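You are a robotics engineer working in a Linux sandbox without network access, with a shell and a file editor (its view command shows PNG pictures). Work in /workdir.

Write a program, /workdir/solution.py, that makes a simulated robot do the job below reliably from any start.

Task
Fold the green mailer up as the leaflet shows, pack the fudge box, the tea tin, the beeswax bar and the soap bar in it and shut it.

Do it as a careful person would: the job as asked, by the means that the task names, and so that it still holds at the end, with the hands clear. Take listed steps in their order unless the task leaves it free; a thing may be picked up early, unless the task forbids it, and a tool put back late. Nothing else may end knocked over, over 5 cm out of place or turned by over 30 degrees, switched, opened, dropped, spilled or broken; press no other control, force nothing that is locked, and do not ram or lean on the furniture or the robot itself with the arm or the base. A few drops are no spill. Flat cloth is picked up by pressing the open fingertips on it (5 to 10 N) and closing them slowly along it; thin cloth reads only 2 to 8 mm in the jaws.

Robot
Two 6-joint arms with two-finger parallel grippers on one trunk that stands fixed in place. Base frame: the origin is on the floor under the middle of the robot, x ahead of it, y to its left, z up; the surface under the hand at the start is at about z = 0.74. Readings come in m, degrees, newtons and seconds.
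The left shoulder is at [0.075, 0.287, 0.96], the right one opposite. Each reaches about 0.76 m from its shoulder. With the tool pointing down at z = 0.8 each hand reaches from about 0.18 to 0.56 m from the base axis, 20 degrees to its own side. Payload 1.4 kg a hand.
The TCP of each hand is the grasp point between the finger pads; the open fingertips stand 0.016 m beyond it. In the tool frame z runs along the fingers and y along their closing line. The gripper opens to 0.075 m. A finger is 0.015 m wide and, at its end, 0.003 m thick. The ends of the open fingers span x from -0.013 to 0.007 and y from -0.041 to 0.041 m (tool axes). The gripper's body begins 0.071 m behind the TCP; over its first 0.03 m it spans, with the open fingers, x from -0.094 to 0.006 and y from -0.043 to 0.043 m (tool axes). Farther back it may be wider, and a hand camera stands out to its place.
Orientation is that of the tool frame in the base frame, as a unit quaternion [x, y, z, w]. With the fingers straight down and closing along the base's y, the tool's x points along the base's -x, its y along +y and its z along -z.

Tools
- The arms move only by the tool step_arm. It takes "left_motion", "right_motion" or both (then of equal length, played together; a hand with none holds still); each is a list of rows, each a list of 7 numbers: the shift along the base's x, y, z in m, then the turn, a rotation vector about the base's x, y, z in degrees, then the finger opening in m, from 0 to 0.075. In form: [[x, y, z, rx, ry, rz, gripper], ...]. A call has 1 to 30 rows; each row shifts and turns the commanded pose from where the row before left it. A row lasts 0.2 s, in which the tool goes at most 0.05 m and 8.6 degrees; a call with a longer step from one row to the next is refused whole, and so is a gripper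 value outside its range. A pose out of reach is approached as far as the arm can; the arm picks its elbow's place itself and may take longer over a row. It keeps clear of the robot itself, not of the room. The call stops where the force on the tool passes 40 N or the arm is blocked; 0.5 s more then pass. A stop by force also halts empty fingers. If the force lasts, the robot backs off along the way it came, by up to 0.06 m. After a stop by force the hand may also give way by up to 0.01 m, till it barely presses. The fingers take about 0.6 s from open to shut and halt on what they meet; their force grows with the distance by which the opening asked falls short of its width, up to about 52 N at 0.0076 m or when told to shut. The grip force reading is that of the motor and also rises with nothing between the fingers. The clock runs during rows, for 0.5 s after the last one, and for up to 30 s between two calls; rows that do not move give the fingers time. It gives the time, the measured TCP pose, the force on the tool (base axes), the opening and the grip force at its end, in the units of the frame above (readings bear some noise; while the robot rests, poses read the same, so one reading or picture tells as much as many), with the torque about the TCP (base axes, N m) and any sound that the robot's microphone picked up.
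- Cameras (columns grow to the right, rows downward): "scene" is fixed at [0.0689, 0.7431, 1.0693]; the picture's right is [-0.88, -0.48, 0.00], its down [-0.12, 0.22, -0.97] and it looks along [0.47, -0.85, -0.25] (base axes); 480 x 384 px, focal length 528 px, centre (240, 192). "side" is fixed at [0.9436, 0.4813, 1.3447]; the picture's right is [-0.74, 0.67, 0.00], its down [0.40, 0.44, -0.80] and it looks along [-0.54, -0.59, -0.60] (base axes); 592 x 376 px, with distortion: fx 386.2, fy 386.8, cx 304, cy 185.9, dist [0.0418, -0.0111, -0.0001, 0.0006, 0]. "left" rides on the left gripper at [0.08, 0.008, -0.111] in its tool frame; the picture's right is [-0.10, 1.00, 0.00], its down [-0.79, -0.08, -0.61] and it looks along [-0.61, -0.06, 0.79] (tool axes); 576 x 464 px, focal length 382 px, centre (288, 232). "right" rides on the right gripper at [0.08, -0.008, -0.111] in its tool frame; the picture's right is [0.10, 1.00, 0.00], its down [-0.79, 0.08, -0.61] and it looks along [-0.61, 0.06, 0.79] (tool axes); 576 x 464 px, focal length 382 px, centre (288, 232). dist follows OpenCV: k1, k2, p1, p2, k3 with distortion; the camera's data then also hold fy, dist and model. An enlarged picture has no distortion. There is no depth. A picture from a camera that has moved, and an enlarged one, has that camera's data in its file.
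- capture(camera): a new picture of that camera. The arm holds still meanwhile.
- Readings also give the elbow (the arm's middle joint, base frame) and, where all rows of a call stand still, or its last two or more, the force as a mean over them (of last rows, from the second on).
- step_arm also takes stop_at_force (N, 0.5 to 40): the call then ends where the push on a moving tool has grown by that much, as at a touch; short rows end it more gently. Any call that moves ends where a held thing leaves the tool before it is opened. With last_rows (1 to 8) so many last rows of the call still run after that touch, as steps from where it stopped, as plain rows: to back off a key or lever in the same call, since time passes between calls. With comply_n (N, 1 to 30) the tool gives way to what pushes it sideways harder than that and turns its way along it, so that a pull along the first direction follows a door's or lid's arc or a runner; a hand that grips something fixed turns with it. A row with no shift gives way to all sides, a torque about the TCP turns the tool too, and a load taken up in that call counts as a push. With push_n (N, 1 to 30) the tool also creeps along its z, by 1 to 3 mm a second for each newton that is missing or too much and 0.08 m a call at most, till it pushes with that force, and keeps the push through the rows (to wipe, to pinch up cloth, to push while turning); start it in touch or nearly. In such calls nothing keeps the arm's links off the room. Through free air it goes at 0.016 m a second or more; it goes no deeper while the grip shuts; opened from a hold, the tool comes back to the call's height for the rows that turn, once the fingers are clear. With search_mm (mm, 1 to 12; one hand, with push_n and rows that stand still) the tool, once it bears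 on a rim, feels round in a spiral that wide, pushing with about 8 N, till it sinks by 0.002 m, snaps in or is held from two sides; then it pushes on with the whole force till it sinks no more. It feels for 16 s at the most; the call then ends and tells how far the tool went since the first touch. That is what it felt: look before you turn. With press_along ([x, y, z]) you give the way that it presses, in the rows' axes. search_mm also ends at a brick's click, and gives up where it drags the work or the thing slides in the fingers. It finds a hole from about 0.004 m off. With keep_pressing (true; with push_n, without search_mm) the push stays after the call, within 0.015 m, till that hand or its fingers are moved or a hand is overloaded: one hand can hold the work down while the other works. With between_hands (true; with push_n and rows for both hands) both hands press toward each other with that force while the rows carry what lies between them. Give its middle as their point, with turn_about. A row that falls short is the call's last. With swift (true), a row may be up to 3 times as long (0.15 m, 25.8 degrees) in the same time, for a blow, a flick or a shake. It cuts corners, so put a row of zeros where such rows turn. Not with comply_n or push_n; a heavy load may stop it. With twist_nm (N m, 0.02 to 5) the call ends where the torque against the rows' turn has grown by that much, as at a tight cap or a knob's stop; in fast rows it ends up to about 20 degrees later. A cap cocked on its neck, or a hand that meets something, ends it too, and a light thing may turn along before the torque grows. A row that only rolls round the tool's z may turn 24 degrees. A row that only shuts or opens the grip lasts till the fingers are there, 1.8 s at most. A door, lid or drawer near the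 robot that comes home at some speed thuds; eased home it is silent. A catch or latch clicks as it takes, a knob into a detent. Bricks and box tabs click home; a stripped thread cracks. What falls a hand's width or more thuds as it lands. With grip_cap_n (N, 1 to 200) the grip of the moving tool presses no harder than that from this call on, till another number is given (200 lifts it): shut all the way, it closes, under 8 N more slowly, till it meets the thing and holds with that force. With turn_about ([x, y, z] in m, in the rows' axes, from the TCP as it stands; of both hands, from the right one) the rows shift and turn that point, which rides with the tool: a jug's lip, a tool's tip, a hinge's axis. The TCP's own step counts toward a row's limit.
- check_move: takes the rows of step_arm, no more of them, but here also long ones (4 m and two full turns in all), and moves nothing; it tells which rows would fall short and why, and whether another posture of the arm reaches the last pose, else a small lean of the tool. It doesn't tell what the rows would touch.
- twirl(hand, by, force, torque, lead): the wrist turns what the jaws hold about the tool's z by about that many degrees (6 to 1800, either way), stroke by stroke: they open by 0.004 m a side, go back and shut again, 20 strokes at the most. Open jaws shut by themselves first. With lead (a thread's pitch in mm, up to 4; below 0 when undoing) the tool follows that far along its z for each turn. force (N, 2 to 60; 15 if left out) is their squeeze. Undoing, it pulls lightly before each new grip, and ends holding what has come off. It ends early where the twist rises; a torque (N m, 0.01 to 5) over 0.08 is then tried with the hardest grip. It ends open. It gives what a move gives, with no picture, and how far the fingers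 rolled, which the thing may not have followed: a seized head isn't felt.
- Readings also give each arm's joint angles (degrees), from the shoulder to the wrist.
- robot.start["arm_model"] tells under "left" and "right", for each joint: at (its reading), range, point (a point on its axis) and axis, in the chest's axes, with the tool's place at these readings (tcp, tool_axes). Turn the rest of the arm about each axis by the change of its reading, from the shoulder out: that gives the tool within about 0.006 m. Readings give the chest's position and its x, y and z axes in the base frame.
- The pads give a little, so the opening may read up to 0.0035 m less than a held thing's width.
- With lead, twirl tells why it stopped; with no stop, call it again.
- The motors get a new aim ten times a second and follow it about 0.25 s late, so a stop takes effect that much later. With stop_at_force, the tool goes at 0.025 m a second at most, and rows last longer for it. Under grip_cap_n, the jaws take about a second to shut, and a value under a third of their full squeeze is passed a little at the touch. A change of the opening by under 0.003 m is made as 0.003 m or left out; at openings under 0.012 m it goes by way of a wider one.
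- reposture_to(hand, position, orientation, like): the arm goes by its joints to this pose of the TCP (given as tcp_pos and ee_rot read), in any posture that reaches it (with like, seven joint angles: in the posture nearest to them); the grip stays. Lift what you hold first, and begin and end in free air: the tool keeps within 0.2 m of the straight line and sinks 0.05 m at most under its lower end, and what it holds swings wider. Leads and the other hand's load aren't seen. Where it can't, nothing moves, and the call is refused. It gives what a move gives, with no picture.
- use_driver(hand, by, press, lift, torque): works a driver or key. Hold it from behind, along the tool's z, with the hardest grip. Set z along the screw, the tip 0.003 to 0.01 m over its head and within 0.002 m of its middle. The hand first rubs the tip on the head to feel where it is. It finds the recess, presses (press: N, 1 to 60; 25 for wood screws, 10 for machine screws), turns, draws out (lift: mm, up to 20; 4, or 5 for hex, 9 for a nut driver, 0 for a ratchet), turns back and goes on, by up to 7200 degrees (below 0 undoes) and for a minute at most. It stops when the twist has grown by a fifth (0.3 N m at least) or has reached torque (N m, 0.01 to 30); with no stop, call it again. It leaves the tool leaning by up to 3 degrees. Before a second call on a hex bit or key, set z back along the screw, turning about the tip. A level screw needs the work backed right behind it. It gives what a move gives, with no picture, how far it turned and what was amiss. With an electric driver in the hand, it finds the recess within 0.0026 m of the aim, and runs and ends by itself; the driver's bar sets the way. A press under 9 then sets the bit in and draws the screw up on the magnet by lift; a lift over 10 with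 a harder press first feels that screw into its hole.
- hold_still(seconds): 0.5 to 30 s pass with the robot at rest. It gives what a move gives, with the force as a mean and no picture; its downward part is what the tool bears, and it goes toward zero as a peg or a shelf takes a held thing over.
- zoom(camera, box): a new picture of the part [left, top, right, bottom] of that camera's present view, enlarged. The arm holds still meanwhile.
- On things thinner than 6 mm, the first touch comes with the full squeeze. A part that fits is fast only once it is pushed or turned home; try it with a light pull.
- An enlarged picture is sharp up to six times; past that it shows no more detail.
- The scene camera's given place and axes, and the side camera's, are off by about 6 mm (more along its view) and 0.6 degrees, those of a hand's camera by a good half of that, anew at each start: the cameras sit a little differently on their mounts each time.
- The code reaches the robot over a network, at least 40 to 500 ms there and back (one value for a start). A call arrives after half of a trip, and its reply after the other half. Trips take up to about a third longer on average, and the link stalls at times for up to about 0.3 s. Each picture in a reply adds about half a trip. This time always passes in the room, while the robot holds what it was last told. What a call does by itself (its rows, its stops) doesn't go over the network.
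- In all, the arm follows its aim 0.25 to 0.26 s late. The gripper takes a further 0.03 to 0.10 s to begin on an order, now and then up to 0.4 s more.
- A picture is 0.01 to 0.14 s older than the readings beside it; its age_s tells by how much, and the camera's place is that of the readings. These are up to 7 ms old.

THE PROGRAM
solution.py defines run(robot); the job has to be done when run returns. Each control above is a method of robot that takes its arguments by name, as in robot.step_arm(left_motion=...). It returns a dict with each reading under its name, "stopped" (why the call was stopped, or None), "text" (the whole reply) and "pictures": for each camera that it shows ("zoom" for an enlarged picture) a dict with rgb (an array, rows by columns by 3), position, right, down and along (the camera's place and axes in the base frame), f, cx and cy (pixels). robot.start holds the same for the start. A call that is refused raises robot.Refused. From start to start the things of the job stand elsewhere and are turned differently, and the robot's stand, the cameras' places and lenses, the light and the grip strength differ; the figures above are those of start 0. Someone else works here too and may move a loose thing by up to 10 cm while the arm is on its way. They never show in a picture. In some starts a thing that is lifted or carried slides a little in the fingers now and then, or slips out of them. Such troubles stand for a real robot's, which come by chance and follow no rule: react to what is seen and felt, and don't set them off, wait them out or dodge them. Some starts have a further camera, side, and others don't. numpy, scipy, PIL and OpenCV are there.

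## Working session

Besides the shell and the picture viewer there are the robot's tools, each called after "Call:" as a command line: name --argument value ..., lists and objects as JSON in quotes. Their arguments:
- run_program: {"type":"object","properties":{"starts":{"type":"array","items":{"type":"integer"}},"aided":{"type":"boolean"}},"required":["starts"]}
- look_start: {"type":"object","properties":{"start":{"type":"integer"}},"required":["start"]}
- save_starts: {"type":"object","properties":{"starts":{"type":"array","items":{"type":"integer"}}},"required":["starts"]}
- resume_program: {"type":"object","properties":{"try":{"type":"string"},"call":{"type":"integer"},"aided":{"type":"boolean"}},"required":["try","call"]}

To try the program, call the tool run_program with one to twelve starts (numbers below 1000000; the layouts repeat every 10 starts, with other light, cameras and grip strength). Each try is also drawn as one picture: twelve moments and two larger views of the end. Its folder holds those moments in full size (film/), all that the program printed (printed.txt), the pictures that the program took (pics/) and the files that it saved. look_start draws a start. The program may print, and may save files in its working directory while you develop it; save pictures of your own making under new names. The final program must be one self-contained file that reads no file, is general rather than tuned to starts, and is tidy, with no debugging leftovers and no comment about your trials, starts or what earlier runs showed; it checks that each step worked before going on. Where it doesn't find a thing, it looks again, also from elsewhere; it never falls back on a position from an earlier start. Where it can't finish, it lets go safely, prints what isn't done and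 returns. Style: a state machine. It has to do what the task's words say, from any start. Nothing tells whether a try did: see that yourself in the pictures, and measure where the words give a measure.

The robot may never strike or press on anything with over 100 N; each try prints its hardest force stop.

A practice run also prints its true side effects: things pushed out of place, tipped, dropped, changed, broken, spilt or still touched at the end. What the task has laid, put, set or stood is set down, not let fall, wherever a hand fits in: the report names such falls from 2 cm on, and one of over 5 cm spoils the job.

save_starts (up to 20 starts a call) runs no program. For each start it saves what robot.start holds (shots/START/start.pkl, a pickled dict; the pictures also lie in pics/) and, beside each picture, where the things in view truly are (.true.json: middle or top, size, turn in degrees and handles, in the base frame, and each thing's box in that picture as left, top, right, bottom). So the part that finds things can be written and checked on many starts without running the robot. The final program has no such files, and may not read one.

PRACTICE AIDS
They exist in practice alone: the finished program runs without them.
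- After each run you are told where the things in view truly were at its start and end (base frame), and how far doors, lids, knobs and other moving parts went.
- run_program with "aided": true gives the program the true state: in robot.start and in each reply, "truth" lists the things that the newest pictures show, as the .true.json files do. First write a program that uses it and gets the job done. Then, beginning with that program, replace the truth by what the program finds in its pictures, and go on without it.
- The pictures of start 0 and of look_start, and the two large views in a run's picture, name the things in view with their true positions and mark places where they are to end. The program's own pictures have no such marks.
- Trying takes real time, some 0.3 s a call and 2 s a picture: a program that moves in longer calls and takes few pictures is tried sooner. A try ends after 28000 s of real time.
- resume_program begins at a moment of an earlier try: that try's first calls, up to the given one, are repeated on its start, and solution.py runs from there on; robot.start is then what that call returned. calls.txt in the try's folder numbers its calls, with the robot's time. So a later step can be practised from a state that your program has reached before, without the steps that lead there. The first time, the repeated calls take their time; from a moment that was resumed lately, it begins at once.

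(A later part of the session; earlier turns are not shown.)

```bash
cd /workdir/dev; cat f_calib.py g_place.py i_goods.py e4.py e6.py
```

```text
# ---------------------------------------------------------------- learning the arms' errors

class Survey:
    """Views of the flat blank, from which the errors of the arms and the fixed cameras are found."""
    SCATTER = np.r_[[0.0004] * 3, [0.0015] * 3]
    FIXED_SPREAD = np.r_[[0.007] * 3, np.radians([0.6] * 3)]

    def __init__(self, rig):
        self.rig, self.places, self.sights = rig, [], []
        self.tips = {name: [] for name in SIDE}

    def begin(self, mailer):
        """The blank lies in a new place from here on."""
        self.places.append(mailer.frame)

    def add(self, name, view, scales=COARSE):
        """Find a view's camera from the blank in it; tells whether that worked."""
        if name in SIDE:
            arm = self.rig.arms[name]
            tips = find_fingertips(view, view.project(arm.tip @ fingertip_marks(view.gap)))
            if tips is not None:
                self.tips[name].append((view.gap, (tips - view.centre) / view.f))
        view.spread = np.repeat([0.02, 0.06], 3)
        _, (share,), information = fit([view], Mailer(self.places[-1]), scales=scales)
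        if share < (0.5 if name in SIDE else 0.25):
            return False
        covariance = np.linalg.inv(information[-6:, -6:] + np.eye(6)) + np.diag(self.SCATTER ** 2)
        root = np.linalg.cholesky(np.linalg.inv(covariance)).T
        posture = (view.q, view.lag, self.rig.arms[name].gravity(view.q)) if name in SIDE else None
        self.sights.append((name, len(self.places) - 1, self.places[-1].inverse() @ view.frame, root, posture))
        return True

    def count(self, name):
        return sum(sight[0] == name for sight in self.sights)

    def misses(self, name, error, places):
        """How far one camera's sights are from what the error terms predict, in spreads."""
        arm, rows = self.rig.arms.get(name), []
        if arm:
            mount = arm.true_mount(error)
            rows.append(error / ERROR_SPREAD)
            if self.tips[name]:
                gap, seen = (np.median(values, 0) for values in zip(*self.tips[name]))
                local = mount.inverse() @ fingertip_marks(gap)
                rows.append((local[:, :2] / local[:, 2:] - seen).ravel() / 0.0015)
        else:
            frame = camera_frame(self.rig.fixed[name]).nudged(error)
            rows.append(error / self.FIXED_SPREAD)
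        for camera, place, relative, root, posture in self.sights:
            if camera == name:
                if arm:
                    frame = arm.true_tip(posture[0], posture[1], error, posture[2]) @ mount
                miss = root @ frame.minus(places[place] @ relative)
                rows.append(miss / (1 + miss @ miss / 40) ** 0.25)
        return np.concatenate(rows)

    def solve(self):
        """Find all errors and the blank's places together; returns the blank's last place."""
        rig = self.rig
        for _ in range(4):
            errors = {name: arm.error for name, arm in rig.arms.items()} | rig.corrections
            shared = 3 * len(self.places)
            size = shared + sum(map(len, errors.values()))
            normal, pull, at = np.diag([1 / 0.1 ** 2] * shared + [0.0] * (size - shared)), np.zeros(size), shared
            spans = {}
            for name, error in errors.items():
                def misses(step, name=name, error=error):
                    return self.misses(name, error + step[shared:], self.moved(step[:shared]))
                now = misses(np.zeros(shared + len(error)))
                slopes = np.array([misses(step) - now for step in np.eye(shared + len(error)) * 1e-6]) / 1e-6
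                spans[name] = np.r_[at:at + len(error)]
                columns, at = np.r_[:shared, spans[name]], at + len(error)
                normal[np.ix_(columns, columns)] += slopes @ slopes.T
                pull[columns] -= slopes @ now
            step = np.linalg.solve(normal, pull)
            self.places = self.moved(step[:shared])
            for name, error in errors.items():
                error += step[spans[name]]
            if np.abs(step).max() < 3e-4:
                break
        return Mailer(self.places[-1])

    def moved(self, steps):
        return [place.nudged(vec(x, y, 0, 0, 0, a)) for place, (x, y, a) in zip(self.places, steps.reshape(-1, 3))]


# ---------------------------------------------------------------- shoving the blank into place
# Points of the table's plane are complex numbers here, and so are turns.

CENTROID, GYRATION = 0.0666j, 0.18
# Places on the blank's right half where a finger can push (mm), and the way each edge faces (degrees).
PUSH_SPOTS = [(35, -129.5, -90), (85, -129.5, -90), (135, -125, -87), (166.5, -98, 0), (210, -62.5, -87), (238.5, 0, 0),
              (210, 62.5, 87), (166.5, 98, 0), (143, 174, -29), (150.3, 210, 0), (130, 241.2, 70.5), (92, 283, 0),
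              (15, 315.8, 90), (55, 315.8, 90)]


def flat(point):
    return point[..., 0] + 1j * point[..., 1]


def upright(point, height):
    return vec(point.real, point.imag, height)


class Shover:
    """Plans pushes on the flat blank's edges. Each push turns the blank about a fixed centre."""

    def __init__(self, rig):
        self.rig = rig
        rows = []
        for x, y, facing in PUSH_SPOTS + [(-x, y, 180 - facing) for x, y, facing in PUSH_SPOTS]:
            spot, inward = (x + 1j * y) * MM, -np.exp(1j * np.radians(facing))
            for slant in (-12, 0, 12):
                force = inward * np.exp(1j * np.radians(slant))
                rate = ((spot - CENTROID).conjugate() * force).imag / GYRATION ** 2 + 1e-6
                pivot = CENTROID + 1j * force / rate
                for length in (0.014, 0.02, 0.03, 0.045, 0.07, 0.1, 0.14):
                    rows.append((spot, inward, pivot, np.sign(rate) * length / abs(spot - pivot)))
        self.spot, self.inward, self.pivot, angle = np.array(rows).T
        self.angle = angle.real
        self.hull = flat(cv2.convexHull(np.float32(PATTERN.edge))[:, 0])

    def after(self, place, facing, share, pushes=slice(None)):
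        """Where the blank lies, and how it is turned, after a share of the pushes."""
        spin = np.exp(1j * self.angle[pushes] * share)
        return place + facing * self.pivot[pushes] * (1 - spin), facing * spin

    def plan(self, frame, target, obstacles):
        """The first of the few pushes that bring the blank nearest to the target."""
        place, facing = np.array([flat(frame.origin)]), np.array([flat(frame.axes[:, 0])])
        extent = (place + facing * self.hull).real
        near, far = min(extent.min() - 0.003, 0.16), max(extent.max() + 0.003, target.origin[0] + 0.335)
        shoulders = np.array([flat(arm.points[0]) for arm in self.rig.arms.values()])
        first, best = None, (np.inf, None)
        for depth in range(5):
            allowed = np.abs(self.angle) < 0.7
            for share in (0, 0.5, 1):
                places, facings = self.after(place[:, None], facing[:, None], share)
                finger = places + facings * self.spot
                reach = np.abs(finger[..., None] - shoulders).min(-1)
                extent = (places[..., None] + facings[..., None] * self.hull).real
                allowed = allowed & (finger.real > target.origin[0] - 0.04) & (reach < 0.53) & (extent.min(-1) > near)
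                allowed &= (extent.max(-1) < far) & (places.real > min(target.origin[0] - 0.02, frame.origin[0] - 0.003))
            cost = (np.abs(places - flat(target.origin)) + 0.25 * np.abs(np.angle(facings / flat(target.axes[:, 0]))))
            for obstacle in obstacles:
                local = (obstacle - places) / facings
                cost += 0.1 * np.clip(1 - PATTERN.distance(np.stack([local.real, local.imag], -1)) / 0.06, 0, 1)
            cost = np.where(allowed, cost, np.inf).ravel()
            order = np.argsort(cost)[:min(3000, allowed.sum())]
            cells = np.c_[places.real.ravel()[order] / 0.012, places.imag.ravel()[order] / 0.012, np.angle(facings.ravel()[order]) / 0.08]
            order = order[np.sort(np.unique(cells.round(), axis=0, return_index=True)[1])[:60]]
            if not len(order):
                break
            first = order if first is None else first[order // len(self.angle)]
            place, facing = places.ravel()[order], facings.ravel()[order]
            best = min(best, (cost[order[0]] + 0.008 * depth, first[0]))
        if best[1] is None:
            raise Trouble("no edge of the blank can be reached")
        return best[1]

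    def shove(self, frame, push):
        """Carry out a push; returns the arm and where the blank should now lie."""
        rig, poses = self.rig, [self.after(flat(frame.origin), flat(frame.axes[:, 0]), share, push) for share in np.linspace(0, 1, 5)]
        place, facing = poses[2]
        middle = upright(place + facing * self.spot[push], TABLE)
        arm = min(rig.arms.values(), key=lambda arm: np.linalg.norm(arm.points[0] - middle))
        along = 1j * self.inward[push]
        along *= np.sign((facing * along / flat(middle - arm.points[0])).real)

        def finger(pose, back, height):
            point = upright(pose[0] + pose[1] * (self.spot[push] - back * self.inward[push]), TABLE + height)
            return arm.outreach(Frame(point, aim(np.angle(pose[1] * along, deg=True))))

        rig.move({arm: [Stop(finger(poses[0], 0.014, 0.08), SHUT), Stop(finger(poses[0], 0.014, 0.012))]}, 0.2)
        rig.settle(arm, within=0.002)
        rig.move({arm: [Stop(finger(poses[0], 0.014, 0), force=-2 * Z)]
                  + [Stop(finger(pose, -0.001, 0), force=-2 * Z) for pose in poses]
                  + [Stop(finger(poses[-1], -0.001, 0), force=-2 * Z), Stop(finger(poses[-1], 0.012, 0.01))]}, 0.06, rest=0)
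        rig.move({arm: Stop(finger(poses[-1], 0.012, 0.08))}, 0.2, rest=0)
        return arm, Frame(upright(poses[-1][0], TABLE), turn(Z, np.angle(poses[-1][1], deg=True)))


# ---------------------------------------------------------------- the goods

GOODS_GRIP = 10


class Good:
    """A flat thing to be packed. Its frame lies under its middle, with x along its length."""

    def __init__(self, name, size, slot, lean):
        self.name, self.size, self.slot, self.lean, self.frame = name, vec(*size) * MM, slot, lean, None

    def gripped(self, frame, lean=None):
        """Where the fingertips are when they hold it at `frame`."""
        return frame @ Frame((0, 0, self.size[2] - 0.009), aim(0, self.lean if lean is None else lean))


def list_goods():
    """In the order of packing. A slot is x, y, heading and bank in the mailer's frame."""
    return [Good("beeswax bar", (70, 36, 17), (58, 40, 90, -22), 20), Good("tea tin", (74, 50, 18), (-3, -14, 0, 0), 23),
            Good("soap bar", (72, 46, 18), (58, -20, 0, -8), 23), Good("fudge box", (78, 52, 18), (-61, -10, 0, 10), 22)]


class Packer:
    def __init__(self, rig):
        self.rig = rig

    def pick(self, arm, good, frame):
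        rig, spot = self.rig, Stop(good.gripped(frame), OPEN)
        rig.travel({arm: raised(spot, 0.08)})
        rig.move({arm: raised(spot, 0.025)}, 0.15, rest=2)
        rig.settle(arm, within=0.002)
        rig.move({arm: spot}, 0.08)
        rig.move({arm: Stop(spot.frame, SHUT)}, rest=6, grip_cap_n=GOODS_GRIP)
        rig.move({arm: raised(Stop(spot.frame), 0.028)}, 0.1, rest=0)

    def put(self, arm, good, frame):
        rig, spot = self.rig, Stop(good.gripped(frame))
        rig.move({arm: raised(spot, 0.025)}, 0.12, rest=2)
        rig.settle(arm, within=0.002)
        rig.move({arm: [spot, Stop(spot.frame, None, -1.5 * Z)]}, 0.06, rest=2)
        free = Stop(spot.frame, good.size[1] + 0.007)
        rig.move({arm: free}, rest=4)
        rig.move({arm: [withdrawn(free, 0.016), raised(withdrawn(free, 0.016), 0.07)]}, 0.12, rest=0, grip_cap_n=200)

    def slot(self, mailer, good):
        x, y, heading, bank = good.slot
        lift = CARD + good.size[1] / 2 * np.sin(np.radians(abs(bank)))
        return mailer.frame @ Frame((x * MM, y * MM, lift), turn(Z, 90 + heading) @ turn(X, bank))
def run(robot):
    spy=Spy(robot); job=Job(); rig=job.rig=Rig(spy)
    rig.move({a:park(a) for a in rig.arms.values()},0.2)
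    for a in rig.arms.values(): rig.resume(a)
    pts=lambda m:m.frame@np.c_[PATTERN.edge,0*PATTERN.owner]
    def find():
        vs=[rig.watch('scene')]
        m,score=search_blank(vs); m,sh,_=fit(vs,m,(.02,.02,1e-6,1e-6,1e-6,.2),scales=COARSE); T(spy,f'seen {m.frame.origin*1000} {m.frame.yaw:.1f} {score:.2f} {sh[0]:.2f}'); return m
    sv=job.survey=Survey(rig)
    def survey(m,part):
        sv.begin(m)
        for n in rig.fixed: sv.add(n,rig.watch(n,pts(m)))
        m=sv.solve()
        for arm in rig.arms.values():
            for f in survey_frames(arm,m)[part]:
                rig.move({arm:Stop(f)},0.2,rest=2); rig.settle(arm,within=0.002)
                v=rig.look(arm); f0=v.frame; ok=sv.add(arm.name,v); e=(v.frame@arm.true_mount(arm.error).inverse()).minus(f0@arm.true_mount(arm.error).inverse())
                P('    ',ok,'pred err',e[:3]*1000,np.degrees(e[3:])); m=sv.solve()
            rig.move({arm:park(arm)},0.2)
        P(m.frame.origin*1000,m.frame.yaw); T(spy); return m
    m=survey(find(),slice(0,4))
    sh=Shover(rig); tg=Frame((0.39,-0.0,TABLE),turn(Z,-90))
    for k in range(8):
        e=m.frame.minus(tg)
        if np.linalg.norm(e[:2])<0.015 and abs(e[5])<0.06: break
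        p=sh.plan(m.frame,tg,[0.4+0.282j,0.587+0.245j,0.293-0.324j]); arm,f=sh.shove(m.frame,p); P('pred',sh.spot[p],f.origin*1000,f.yaw)
        rig.move({arm:park(arm)},0.2); m=find()
    job.mailer=survey(m,slice(4,8))
    dump(job,spy,'cal')
def run(robot):
    job,spy,rig,L,R,f=begin('073*/two',robot); VERB[0]=False
    pk=Packer(rig); off=(f.mailer.frame.origin-true_mailer(spy)[0]['centre'])*[1,1,0]
    where={'beeswax bar':(.386,-.454,-100),'tea tin':(.587,.245,0),'soap bar':(.289,-.339,-21),'fudge box':(.415,.435,0)}
    for g in list_goods():
        x,y,yaw=where[g.name]; fr=Frame(vec(x,y,TABLE)+off,turn(Z,yaw)); arm=L if y>0 else R
        P(g.name,arm.slack(g.gripped(fr))); pk.pick(arm,g,fr); P(arm.gap*1000)
        sl=pk.slot(f.mailer,g); 
        rig.travel({arm:Stop(g.gripped(Frame(f.mailer.frame@vec(-arm.side*.19,-.03,.085),sl.axes)))})
        rig.move({arm:raised(Stop(g.gripped(sl)),.085)},.15,rest=0); pk.put(arm,g,sl)
        rig.travel({arm:f.lookout(arm)},rest=2); v=rig.look(arm); cv2.imwrite(f'p_{g.name[:3]}.png',v.rgb[...,::-1])
        TT={t['name']:t for t in spy.truth}; M=Frame(TT['green mailer']['centre'],turn(Z,TT['green mailer']['yaw']))
        P(M.origin*1000,M.yaw,*[f"{n[:4]} {(M.inverse()@t['centre'])*1000} {t['yaw']-M.yaw:.0f} t{t['tilt']}" for n,t in TT.items() if n in where])
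    f.survey(); dump(job,spy,'packed')
```

```bash
cd /workdir/dev; cat h_fold.py
```

```text
# ---------------------------------------------------------------- folding
# Poses are given in mm and degrees for the right hand, and are mirrored for the left one.

WORKPLACE = Frame((0.38, 0, TABLE), turn(Z, -90))


def posed(mailer, arm, x, y, z, heading, lean, bank):
    """A fingertip frame in the mailer's frame; heading 0 is toward the lid."""
    s = -arm.side
    return mailer.frame @ Frame(vec(s * x, y, z) * MM, aim(90 + s * heading, lean, s * bank))


def by_finger(frame, side, gap):
    """The frame that puts the finger on tool side `side` where `frame` is."""
    return frame @ Frame((0, -side * gap / 2, 0))


def pinching(mailer, arm, angle, along, out, lean, grip, moment=0.0, down=0.0):
    """A pinch on the front wall, which stands at `angle`; it turns the wall with `moment` and presses its crease down."""
    flap = mailer.flap("front", angle)
    frame = flap @ Frame((-arm.side * along * MM, out * MM, 0), turn(X, -90) @ aim(90 - 90 * arm.side, lean))
    axis = np.cross(*flap.axes.T[1:])
    lever = flap.origin - frame.origin
    return Stop(frame, grip, -down * Z, moment * axis + np.cross(lever - axis * (lever @ axis), -down * Z))


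def raised(stop, height):
    return Stop(stop.frame.shifted(height * Z), stop.grip)


def withdrawn(stop, length):
    return Stop(stop.frame @ Frame((0, 0, -length)), stop.grip)


def loaded(frame, grip, force, moments):
    """A stop that exerts `force`, and the least torque with which each of the flaps' creases gets its moment."""
    axes = np.array([np.cross(*flap.axes.T[1:]) for flap, _ in moments])
    missing = [moment - axis @ np.cross(frame.origin - flap.origin, force) for axis, (flap, moment) in zip(axes, moments)]
    return Stop(frame, grip, force, np.linalg.lstsq(axes, missing, rcond=None)[0])


# How an ear is pinched to overfold its wall: the place on it, the tool's slant, the ear's angle by the wall's.
EAR_GRIPS = {"front": ((37, 25), 39, ([52, 75, 95, 120, 145, 162], [30, 10, -2, -13, -26, -42])),
             "back": ((38, 41), 31, ([25, 50, 70, 92, 120, 152], [66, 60, 30, -8, -14, -17]))}


# The hand's heading, lean and bank while it pushes an ear, by the ear's angle.
EAR_PUSHES = {"front": ([-8, 70, 145], [(-72, 0, 30), (-69, -21, 23), (-63, -32, 20)]),
              "back": ([25, 85, 145], [(-4, -12, 52), (-11, 22, 54), (-10, 41, 35)])}


# The way of the finger that rolls an inner wall: the roll, its reach along the wall, the hand's bank, its offset, its force.
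ROLL = [(62, 38, 42, 3, 1.7), (85, 38, 30, 2, 2), (105, 38, 20, 2, 2.3), (122, 38, 12, 1, 2.5), (138, 46, 8, 1, 2.7),
        (152, 54, 5, 0, 2.5), (162, 56, 3, 0, 1.5)]


def ear_pinch(mailer, arm, wall, grip, moment=0.0, down=0.0, bend=None):
    (up, out), slant, bends = EAR_GRIPS[wall]
    name, side = f"{arm.name} {wall} ear", mailer.flap(wall)
    angle = np.degrees(np.arctan2(side.axes[2, 1], side.axes[2, 2]))
    bend = np.interp(angle, *bends) if bend is None else bend
    ear = mailer.flap(name, bend)
    frame = ear @ Frame((up * MM, out * MM, 0), turn(X, -90) @ turn(Y, slant) @ aim(0))
    inward = -unit(mailer.flap(wall, 0).axes[:, 1] * (X + Y))
    push = min(down * np.interp(angle, [110, 135], [0.2, 0]), moment / (up * MM)) * inward - down * Z
    stop = loaded(frame, grip, push, [(side, moment), (ear, np.sign(bend) * resistance("ear", abs(bend)) * (down > 0))])
    stop.mailer = mailer.bent({name: bend})
    return stop


class Folder:
    """The hands' work on the mailer, and what is known of its state."""

    def __init__(self, rig, mailer):
        self.rig, self.mailer = rig, mailer

    def lookout(self, arm):
        return Stop(Frame((0.33, arm.side * 0.27, 0.975), aim(-arm.side * 70, 14)), OPEN)

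    def observe(self, doubts=(), cameras=SIDE, rocking=False):
        rig = self.rig
        views = [rig.look(rig.arms[name]) if name in SIDE else rig.watch(name, self.mailer.corners()) for name in cameras]
        self.mailer, share = refit(views, self.mailer, doubts, rocking)
        return share

    def survey(self, doubts=(), rocking=False):
        self.rig.travel({arm: self.lookout(arm) for arm in self.rig.arms.values()}, rest=3)
        return self.observe(doubts, rocking=rocking)

    def hold(self, arm, x, y, heading, lean, bank, force=20, over=0.07):
        """Press the mailer on the table with the shut fingertips."""
        frame = posed(self.mailer.rocked(0), arm, x, y, 3, heading, lean, bank) @ Frame((-0.006 * np.sign(lean), 0, 0))
        spot = Stop(frame, SHUT)
        self.rig.travel({arm: raised(spot, over)})
        self.rig.move({arm: raised(spot, 0.01)}, 0.15)
        self.rig.settle(arm, within=0.003)
        self.rig.move({arm: [Stop(frame, SHUT, -3 * Z), Stop(frame, SHUT, -force * Z)]}, 0.08)

    def let_go(self, arm, height=0.07):
        spot = Stop(arm.goal)
        self.rig.move({arm: [spot, raised(spot, 0.01), raised(spot, height)]}, 0.15, rest=0)

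    def lift_front(self):
        """Hold the back wall and swing the floor up by the front edge: that leaves the edge and the lid in the air."""
        rig, arm, mailer = self.rig, self.rig.right, self.mailer.rocked(0)
        hinge, outward, bias = mailer.frame @ vec(0.062, BACK_Y, 0), -mailer.frame.axes[:, 1], np.zeros(3)

        def edge(angle, off=0.0, inward=0.0, lift=0.0, down=0.0):
            flap = mailer.rocked(angle).bent({"front": 0.4 * min(angle, 15)}).flap("front")
            point = flap @ vec(0.062, WALL + off, -CARD / 2)
            radial = unit(point - hinge)
            axes = mailer.flap("front", 0).axes @ turn(X, min(1.2 * angle, 14) - 3.5) @ aim(180)
            force = -inward * radial + lift * np.cross(radial, mailer.frame.axes[:, 0]) - down * Z
            return Stop(by_finger(Frame(point + bias, axes), -1, OPEN), OPEN, force)

        self.hold(rig.left, 50, 109, 90, 35, 0)
        rig.move({arm: [raised(edge(0, 0.007), height) for height in (0.07, 0.02, 0.008)]}, 0.2, rest=3)
        rig.settle(arm, within=0.002)
        rig.move({arm: edge(0, 0.006, down=2)}, 0.03)
        bias = (arm.tip.origin - arm.goal.origin) * Z
        rig.move({arm: [edge(0, -0.002, down=1.5), edge(0, 0, 5, down=2), edge(0, 0, 5, down=15), edge(0, 0, 8, down=15)]}, 0.06)
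        rig.move({arm: [edge(angle, 0, 8, 2.4 * min(1, angle / 14)) for angle in (0, 5, 10, 15, 20, 25, 30, 36)]}, 0.1)
        rig.move({arm: [edge(30, 0, 8, 1.2), edge(25, 0, 8, 1.2), edge(19, 0, 5), edge(18), edge(18, 0.012)]}, 0.08)
        self.mailer = mailer.rocked(10).bent({"back": 10})

    def fold_front(self, lift=62, most=130):
        rig, arm = self.rig, self.rig.right
        mailer = self.mailer.rocked(0)

        def pinch(angle, out, grip, moment=0.0, down=0.0):
            return pinching(mailer, arm, angle, 65, out, 33, grip, moment, down)

        def lifted(tilt, angle=45, most=0):
            state, moment = mailer.rocked(tilt), resistance("front", angle, 62)
            force = state.frame.axes @ vec(0, 3 * (not most), (resistance("back", tilt, most) - moment) / (2 * BACK_Y))
            return loaded(pinching(state, arm, angle, 65, 30, 33, SHUT).frame, SHUT, force, [(state.flap("front"), moment)])

        def beside(height):
            axes = pinch(70, 0, OPEN).frame.axes
            return Stop(by_finger(Frame(mailer.frame @ vec(0.065, FRONT_Y - WALL - 0.011, height), axes), 1, OPEN), OPEN)

        rig.move({arm: beside(0.06)}, 0.15, rest=2)
        self.observe((), ("right", "scene"), rocking=True)
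        mailer = self.mailer.rocked(0)
        rig.move({arm: [beside(0.04), beside(0.012)]}, 0.1)
        rig.settle(arm, within=0.002)
        rig.move({arm: [pinch(62, 30, 0.06), pinch(62, 30, 0.025)]}, 0.08)
        rig.move({arm: pinch(62, 30, SHUT, 0.35, 5)}, 0.08, rest=3)
        rig.move({arm: [lifted(20, 55), lifted(35, 48), lifted(48), lifted(lift)]}, 0.1, rest=2)
        rig.move({arm: [lifted(45, most=lift), lifted(springback(lift), most=lift)]}, 0.1)
        self.let_go(rig.left)
        rig.move({rig.left: self.lookout(rig.left)}, 0.25)
        rig.move({arm: [lifted(12, 52, lift), pinch(62, 30, SHUT, 0.35, 5)]}, 0.1)
        rig.move({arm: [pinch(angle, 30, SHUT, min(0.8, angle / 120), min(16, angle / 6)) for angle in np.linspace(70, most, 6)]}, 0.1, rest=2)
        rest = most - 46
        rig.move({arm: [pinch(rest + 25, 30, SHUT, 0.45, 12), pinch(rest + 10, 30, SHUT, 0.2, 7), pinch(rest, 30, SHUT, 0, 2)]}, 0.1)
        rig.move({arm: pinch(rest, 30, 0.04)}, 0.1, rest=3)
        rig.move({arm: [pinch(rest, 90, 0.04), raised(pinch(rest, 90, 0.04), 0.06)]}, 0.15, rest=0)
        self.mailer = mailer.bent({"front": rest, "back": springback(lift) - 7})

    def take_front_ears(self):
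        rig, mailer, spots = self.rig, self.mailer, {}
        for arm in rig.arms.values():
            frame, ear = ear_pinch(mailer, arm, "front", OPEN).frame, mailer.flap(arm.name + " front ear")
            spots[arm] = Stop(frame.shifted(ear.axes[:, 2] * (ear.axes[:, 2] @ (ear.origin - frame.origin))), 0.05)
        rig.travel({arm: raised(withdrawn(spot, 0.05), 0.03) for arm, spot in spots.items()})
        rig.move({arm: withdrawn(spot, 0.045) for arm, spot in spots.items()}, 0.2, rest=2)
        rig.settle(*spots, within=0.003)
        rig.move(spots, 0.08)
        rig.move({arm: ear_pinch(mailer, arm, "front", SHUT) for arm in spots}, 0.05, rest=4)

    def take_back_ears(self):
        """Squeeze the two ears by their edges so that they bend up, then pinch them."""
        rig, mailer, arms = self.rig, self.mailer, self.rig.arms.values()
        bias = {arm: np.zeros(3) for arm in arms}

        def scoop(arm, bend, off=0.0, force=0.0, gap=0.06, down=0.0):
            name, pinch = arm.name + " back ear", ear_pinch(mailer, arm, "back", gap)
            inward, axes = pinch.mailer.flap(name).axes[:, 2], pinch.frame.axes
            low, edge = (mailer.flap(name, angle) @ vec(0.04, 0.061 + off, -CARD / 2) for angle in (0, bend))
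            depth = min((low[2] - TABLE - 0.002) / -axes[2, 2], 0.02)
            stop = Stop(Frame(edge + gap / 2 * inward + depth * axes[:, 2] + bias[arm], axes), gap,
                        -force * mailer.flap(name, 0).axes[:, 1] - down * Z)
            stop.mailer = mailer.bent({name: bend})
            return stop

        rig.travel({arm: Stop(scoop(arm, 0, 0.02).frame.shifted(vec(-0.04, 0, 0.05)), 0.06) for arm in arms})
        rig.move({arm: raised(scoop(arm, 0, 0.012), 0.012) for arm in arms}, 0.1, rest=2)
        rig.settle(*arms, within=0.002)
        rig.move({arm: [scoop(arm, 0, 0.01), scoop(arm, 0, 0.01, down=3)] for arm in arms}, 0.04, rest=2)
        bias = {arm: (arm.tip.origin - arm.goal.origin) * Z for arm in arms}
        rig.move({arm: [scoop(arm, 0, 0.01, down=1), scoop(arm, 0, 0, 1, down=1), scoop(arm, 0, 0, 3, down=1)] for arm in arms}, 0.05)
        rig.move({arm: [scoop(arm, bend, 0, 3) for bend in (10, 20, 30)] for arm in arms}, 0.08)
        rig.move({arm: [scoop(arm, bend, 0, 2.5) for bend in (38, 46, 54)] for arm in arms}, 0.06)
        rig.move({arm: scoop(arm, 62, 0, 2, 0.014) for arm in arms}, 0.03)
        rig.move({arm: ear_pinch(mailer, arm, "back", 0.014, down=1) for arm in arms}, 0.04, rest=2)
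        rig.move({arm: ear_pinch(mailer, arm, "back", SHUT) for arm in arms}, 0.05, rest=3)

    def overfold(self, wall, start, most=156):
        """With both ears pinched: fold a wall nearly flat, so that it springs back to upright."""
        rig, mailer, arms = self.rig, self.mailer.rocked(0), self.rig.arms.values()
        before, rest = mailer.angles[wall] / 0.565 + 8, 88 if wall == "front" else 94
        downs = [2, 5, 10, 14, 15] if wall == "front" else [1, 2, 3, 8, 14]
        placed = Mailer(WORKPLACE, mailer.angles)

        def pinch(arm, angle, before, rock=0, firm=1.0):
            down = 0 if rock else np.interp(angle, [23, 60, 90, 120, 162], downs) * firm
            stop = ear_pinch(mailer.rocked(rock).bent({wall: angle}), arm, wall, SHUT, resistance(wall, angle, before) / 2, down)
            if wall == "back" and before < 150:
                stop.frame = stop.frame.shifted(np.interp(angle, [60, 80, 105, 125], [0, 0.012, 0.012, 0]) * Z)
            return stop

        for way in (*start, [(0, 105), (0, 120)], [(0, 135), (0, 145)], [(0, most)]):
            rig.move({arm: [pinch(arm, angle, before, rock) for rock, angle in way] for arm in arms}, 0.1, rest=2)
            mailer = placed if way is start[0] and wall == "back" else mailer
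        rig.move({arm: [pinch(arm, angle, 164) for angle in (148, 135, 120, 105)] + [pinch(arm, rest, 164, firm=0.3)] for arm in arms}, 0.1, rest=2)
        mailer = placed
        rig.move({arm: pinch(arm, rest, 164, firm=0.05) for arm in arms}, 0.05, rest=2)
        self.mailer = mailer.bent({wall: 88})
        if wall == "back":
            rig.move({arm: [ear_pinch(mailer.bent({wall: 78}), arm, wall, SHUT, bend=bend) for bend in (10, 35, 60, 30)] for arm in arms}, 0.12)
            self.mailer = mailer.bent({wall: 84, "left back ear": 28, "right back ear": 28})
        self.drop_ears()

    def drop_ears(self):
        spots = {arm: Stop(arm.goal, 0.03) for arm in self.rig.arms.values()}
        self.rig.move(spots, 0.05, rest=3)
        self.rig.move({arm: [withdrawn(spot, 0.045), raised(withdrawn(spot, 0.05), 0.04)] for arm, spot in spots.items()}, 0.1, rest=0)

    def raise_front(self):
        self.take_front_ears()
        self.overfold("front", [[(max(-self.mailer.tilt, 0) / 2, 75), (0, 82), (0, 92)]])

    def raise_back(self):
        self.take_back_ears()
        self.overfold("back", [[(0, 35), (0, 50)], [(0, 60), (0, 70)], [(0, 81), (0, 92)]])

    def fold_ear(self, arm, wall, most=145):
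        """Push an ear round with the shut fingertips, so far that it stays turned in."""
        rig, mailer, name = self.rig, self.mailer.rocked(0), f"{arm.name} {wall} ear"
        angles, attitudes = EAR_PUSHES[wall]

        def push(angle, off=0.0, before=0):
            flap, attitude = mailer.flap(name, angle), [np.interp(angle, angles, v) for v in zip(*attitudes)]
            frame = Frame(flap @ vec(0.026, 0.047, -0.006 - off), posed(mailer, arm, 0, 0, 0, *attitude).axes)
            stop = Stop(frame, SHUT, (off == 0) * 0.4 * resistance("ear", angle, before) / 0.047 * flap.axes[:, 2])
            stop.mailer = mailer.bent({name: angle})
            return stop

        now, rest = mailer.angles[name], springback(most)
        rig.travel({arm: raised(withdrawn(push(now, 0.015), 0.06), 0.03)})
        rig.move({arm: withdrawn(push(now, 0.012), 0.04)}, 0.15, rest=2)
        rig.settle(arm, within=0.003)
        rig.move({arm: push(now, 0.008)}, 0.08)
        for part in np.linspace(now, most, 9).reshape(3, 3):
            rig.move({arm: [push(angle, before=now / 0.565 + 8) for angle in part]}, 0.1)
        rig.move({arm: [push(angle, before=most) for angle in np.linspace(most, rest, 5)] + [push(rest - 5, 0.01)]}, 0.1)
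        rig.move({arm: raised(withdrawn(push(rest - 5, 0.012), 0.06), 0.05)}, 0.15, rest=0)
        self.mailer = mailer.bent({name: rest})

    def fold_ears(self, arm):
        other = self.rig.other(arm)
        self.hold(other, 38, 8, 90, 25, -10, 18, 0.1)
        for wall in ("back", "front"):
            self.fold_ear(arm, wall)
        self.rig.travel({arm: self.lookout(arm)})
        self.let_go(other, 0.1)

    def curled(self, arm, outer, roll):
        """The mailer with an outer wall at an angle, and its inner wall rolled over it by another."""
        top = np.interp(roll, [0, 20, 110, 180], [0, 10, 100, 90])
        return self.mailer.rocked(0).bent({arm.name + " outer": outer, arm.name + " top": top, arm.name + " inner": roll - top})

    def rolling(self, arm, outer, roll, reach=45, bank=45.0, off=0.0, force=0.0, tilt=0.0, along=-8, clear=5):
        """One fingertip `reach` along a side flap's inner wall, on its outer face; the other stays `clear` of the outer wall."""
        mailer = self.curled(arm, outer, roll).rocked(tilt)
        flap, axes = mailer.flap(arm.name + " inner"), mailer.flap(arm.name + " outer", 0).axes @ turn(X, -bank)
        tip, push = flap @ vec(along * MM, reach * MM, -CARD / 2 - off * MM), force * flap.axes[:, 2]
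        gap = max(SIDE_X + CARD / 2 + clear * MM - abs((mailer.frame.inverse() @ tip)[0]), 0) / np.cos(np.radians(bank))
        frame = Frame(tip + gap / 2 * axes[:, 1], axes @ aim(0, 24))
        stop = Stop(frame, gap, push, np.cross(tip - frame.origin, push))
        stop.mailer = mailer
        return stop

    def front_pinch(self, arm, grip, angle=85, tilt=0.0, down=0.0):
        stop = pinching(self.mailer.rocked(tilt), arm, angle, 55, 38, 25, grip, 0.012 * down * (angle > 88), down)
        stop.mailer = self.mailer.rocked(tilt).bent({"front": angle})
        return stop

    def raise_side(self, arm, tilt=25):
        """Tilt the mailer by its front wall with the other hand, put a finger under the side flap and swing that up."""
        rig, other = self.rig, self.rig.other(arm)

        def under(reach, off, outer=0, tilt=tilt, along=-25):
            return self.rolling(arm, outer, outer, reach, off=off, tilt=tilt, along=along)

        def held(angle=85, tilt=0.0, down=0.0):
            return self.front_pinch(other, SHUT, angle, tilt, down)

        ready = self.front_pinch(other, 0.04, self.mailer.angles["front"])
        rig.travel({other: raised(withdrawn(ready, 0.045), 0.03), arm: raised(under(95, 0), 0.06)})
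        rig.move({other: withdrawn(ready, 0.04), arm: under(90, 8)}, 0.15, rest=2)
        rig.settle(other, arm, within=0.003)
        rig.move({other: ready}, 0.1)
        rig.move({other: Stop(ready.frame, SHUT)}, rest=4)
        rig.move({other: [held(86, tilt / 2), held(87, tilt)]}, 0.08, rest=2)
        rig.move({arm: [under(75, 28), under(40, 28)]}, 0.08)
        rig.move({other: [held(86, tilt / 2), held(), held(down=10)],
                  arm: [under(39, 22, 6, tilt / 2, -20), under(37, 15, 12, 0, -15), under(37, 12, 14, 0, -15)]}, 0.06, rest=2)
        rig.move({arm: [self.rolling(arm, outer, 16, 35, off=4, force=1.2) for outer in (30, 45)]}, 0.08)
        rig.move({other: [held(88, down=11), held(91, down=12)],
                  arm: [self.rolling(arm, outer, 16, 38, off=4, force=1.2) for outer in (60, 75)]}, 0.08)
        rig.move({arm: self.rolling(arm, 87, 18, 38, off=3, force=1.2)}, 0.08)
        self.mailer = self.mailer.bent({"front": 89})

    def lower_side(self, arm):
        """Let a side flap sink back; it stays off the table."""
        rig = self.rig
        rig.move({arm: [self.rolling(arm, 65, 10, 44, off=4), self.rolling(arm, 45, 5, 44, off=6), self.rolling(arm, 30, 0, 50, off=12),
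                        self.rolling(arm, 30, 0, 85, off=15)]}, 0.1, rest=0)
        self.mailer = self.curled(arm, 38, 5)

    def back_pinch(self, arm, grip, wall=92, ear=90, down=0.0, clear=False):
        mailer = self.mailer.rocked(0).bent({"back": wall, arm.name + " back ear": ear})
        frame = mailer.flap(arm.name + " back ear") @ Frame((0.039, 0.046, 0), turn(X, -90) @ turn(Y, 52) @ aim(0))
        stop = loaded(frame, grip, -down * Z, [(mailer.flap("back"), 0.03)]) if clear else Stop(frame, grip, -down * Z)
        stop.mailer = mailer
        return stop

    def hold_back_wall(self, arm):
        """Pull the back wall upright by an ear, and press that ear on the floor."""
        rig, wall, ear = self.rig, self.mailer.angles["back"], self.mailer.angles[arm.name + " back ear"]
        ready = self.back_pinch(arm, 0.04, wall, ear)
        rig.travel({arm: raised(withdrawn(ready, 0.05), 0.02)})
        rig.move({arm: withdrawn(ready, 0.04)}, 0.15, rest=2)
        rig.settle(arm, within=0.003)
        rig.move({arm: ready}, 0.1)
        rig.move({arm: Stop(ready.frame, SHUT)}, rest=4)
        rig.move({arm: [self.back_pinch(arm, SHUT, (wall + 90) / 2, (ear + 90) / 2, 1), self.back_pinch(arm, SHUT, down=2),
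                        self.back_pinch(arm, SHUT, down=12)]}, 0.08, rest=2)
        self.mailer = self.mailer.bent({"back": 88, arm.name + " back ear": 90})

    def begin_roll(self, arm):
        """Swing the outer wall up against the ears and start the inner wall over it."""
        self.rig.move({arm: [self.rolling(arm, outer, roll, 38, 45, 3, force) for outer, roll, force in
                             ((50, 10, 0.7), (70, 16, 1), (88, 22, 1.2), (90, 42, 1.4))]}, 0.08)

    def end_roll(self, arm):
        """Roll the inner wall down, squeeze the double wall at its foot, and stroke the tabs into their slots."""
        rig = self.rig
        rig.move({arm: [self.rolling(arm, 90, *pose) for pose in ROLL]}, 0.08)
        foot, clicks = self.rolling(arm, 90, 176, 56, 0).frame, rig.clicks
        for _ in range(3):
            rig.move({arm: Stop(foot, SHUT)}, rest=4, grip_cap_n=200)
            rig.move({arm: Stop(foot, SHUT)}, rest=2, grip_cap_n=10)
            rig.move({arm: [Stop(foot.shifted(-0.002 * Z), SHUT, -18 * Z)] * 3 + [Stop(foot, SHUT)]})
            if rig.clicks >= clicks + 2:
                break
        rig.move({arm: Stop(foot, 0.03)}, rest=2, grip_cap_n=200)
        rig.move({arm: withdrawn(Stop(foot, 0.03), 0.075)}, 0.12, rest=0)
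        self.mailer = self.curled(arm, 90, 180).bent({f"{arm.name} {wall} ear": 90 for wall in ("front", "back")})
        return rig.clicks >= clicks + 2

    def release(self, arm):
        """Unload a pinch, open it and draw the hand out."""
        spot = arm.goal
        self.rig.move({arm: Stop(spot, SHUT)}, rest=2)
        self.rig.move({arm: Stop(spot, 0.03)}, rest=3)
        self.rig.move({arm: raised(withdrawn(Stop(spot, 0.03), 0.045), 0.025)}, 0.15, rest=0)
```

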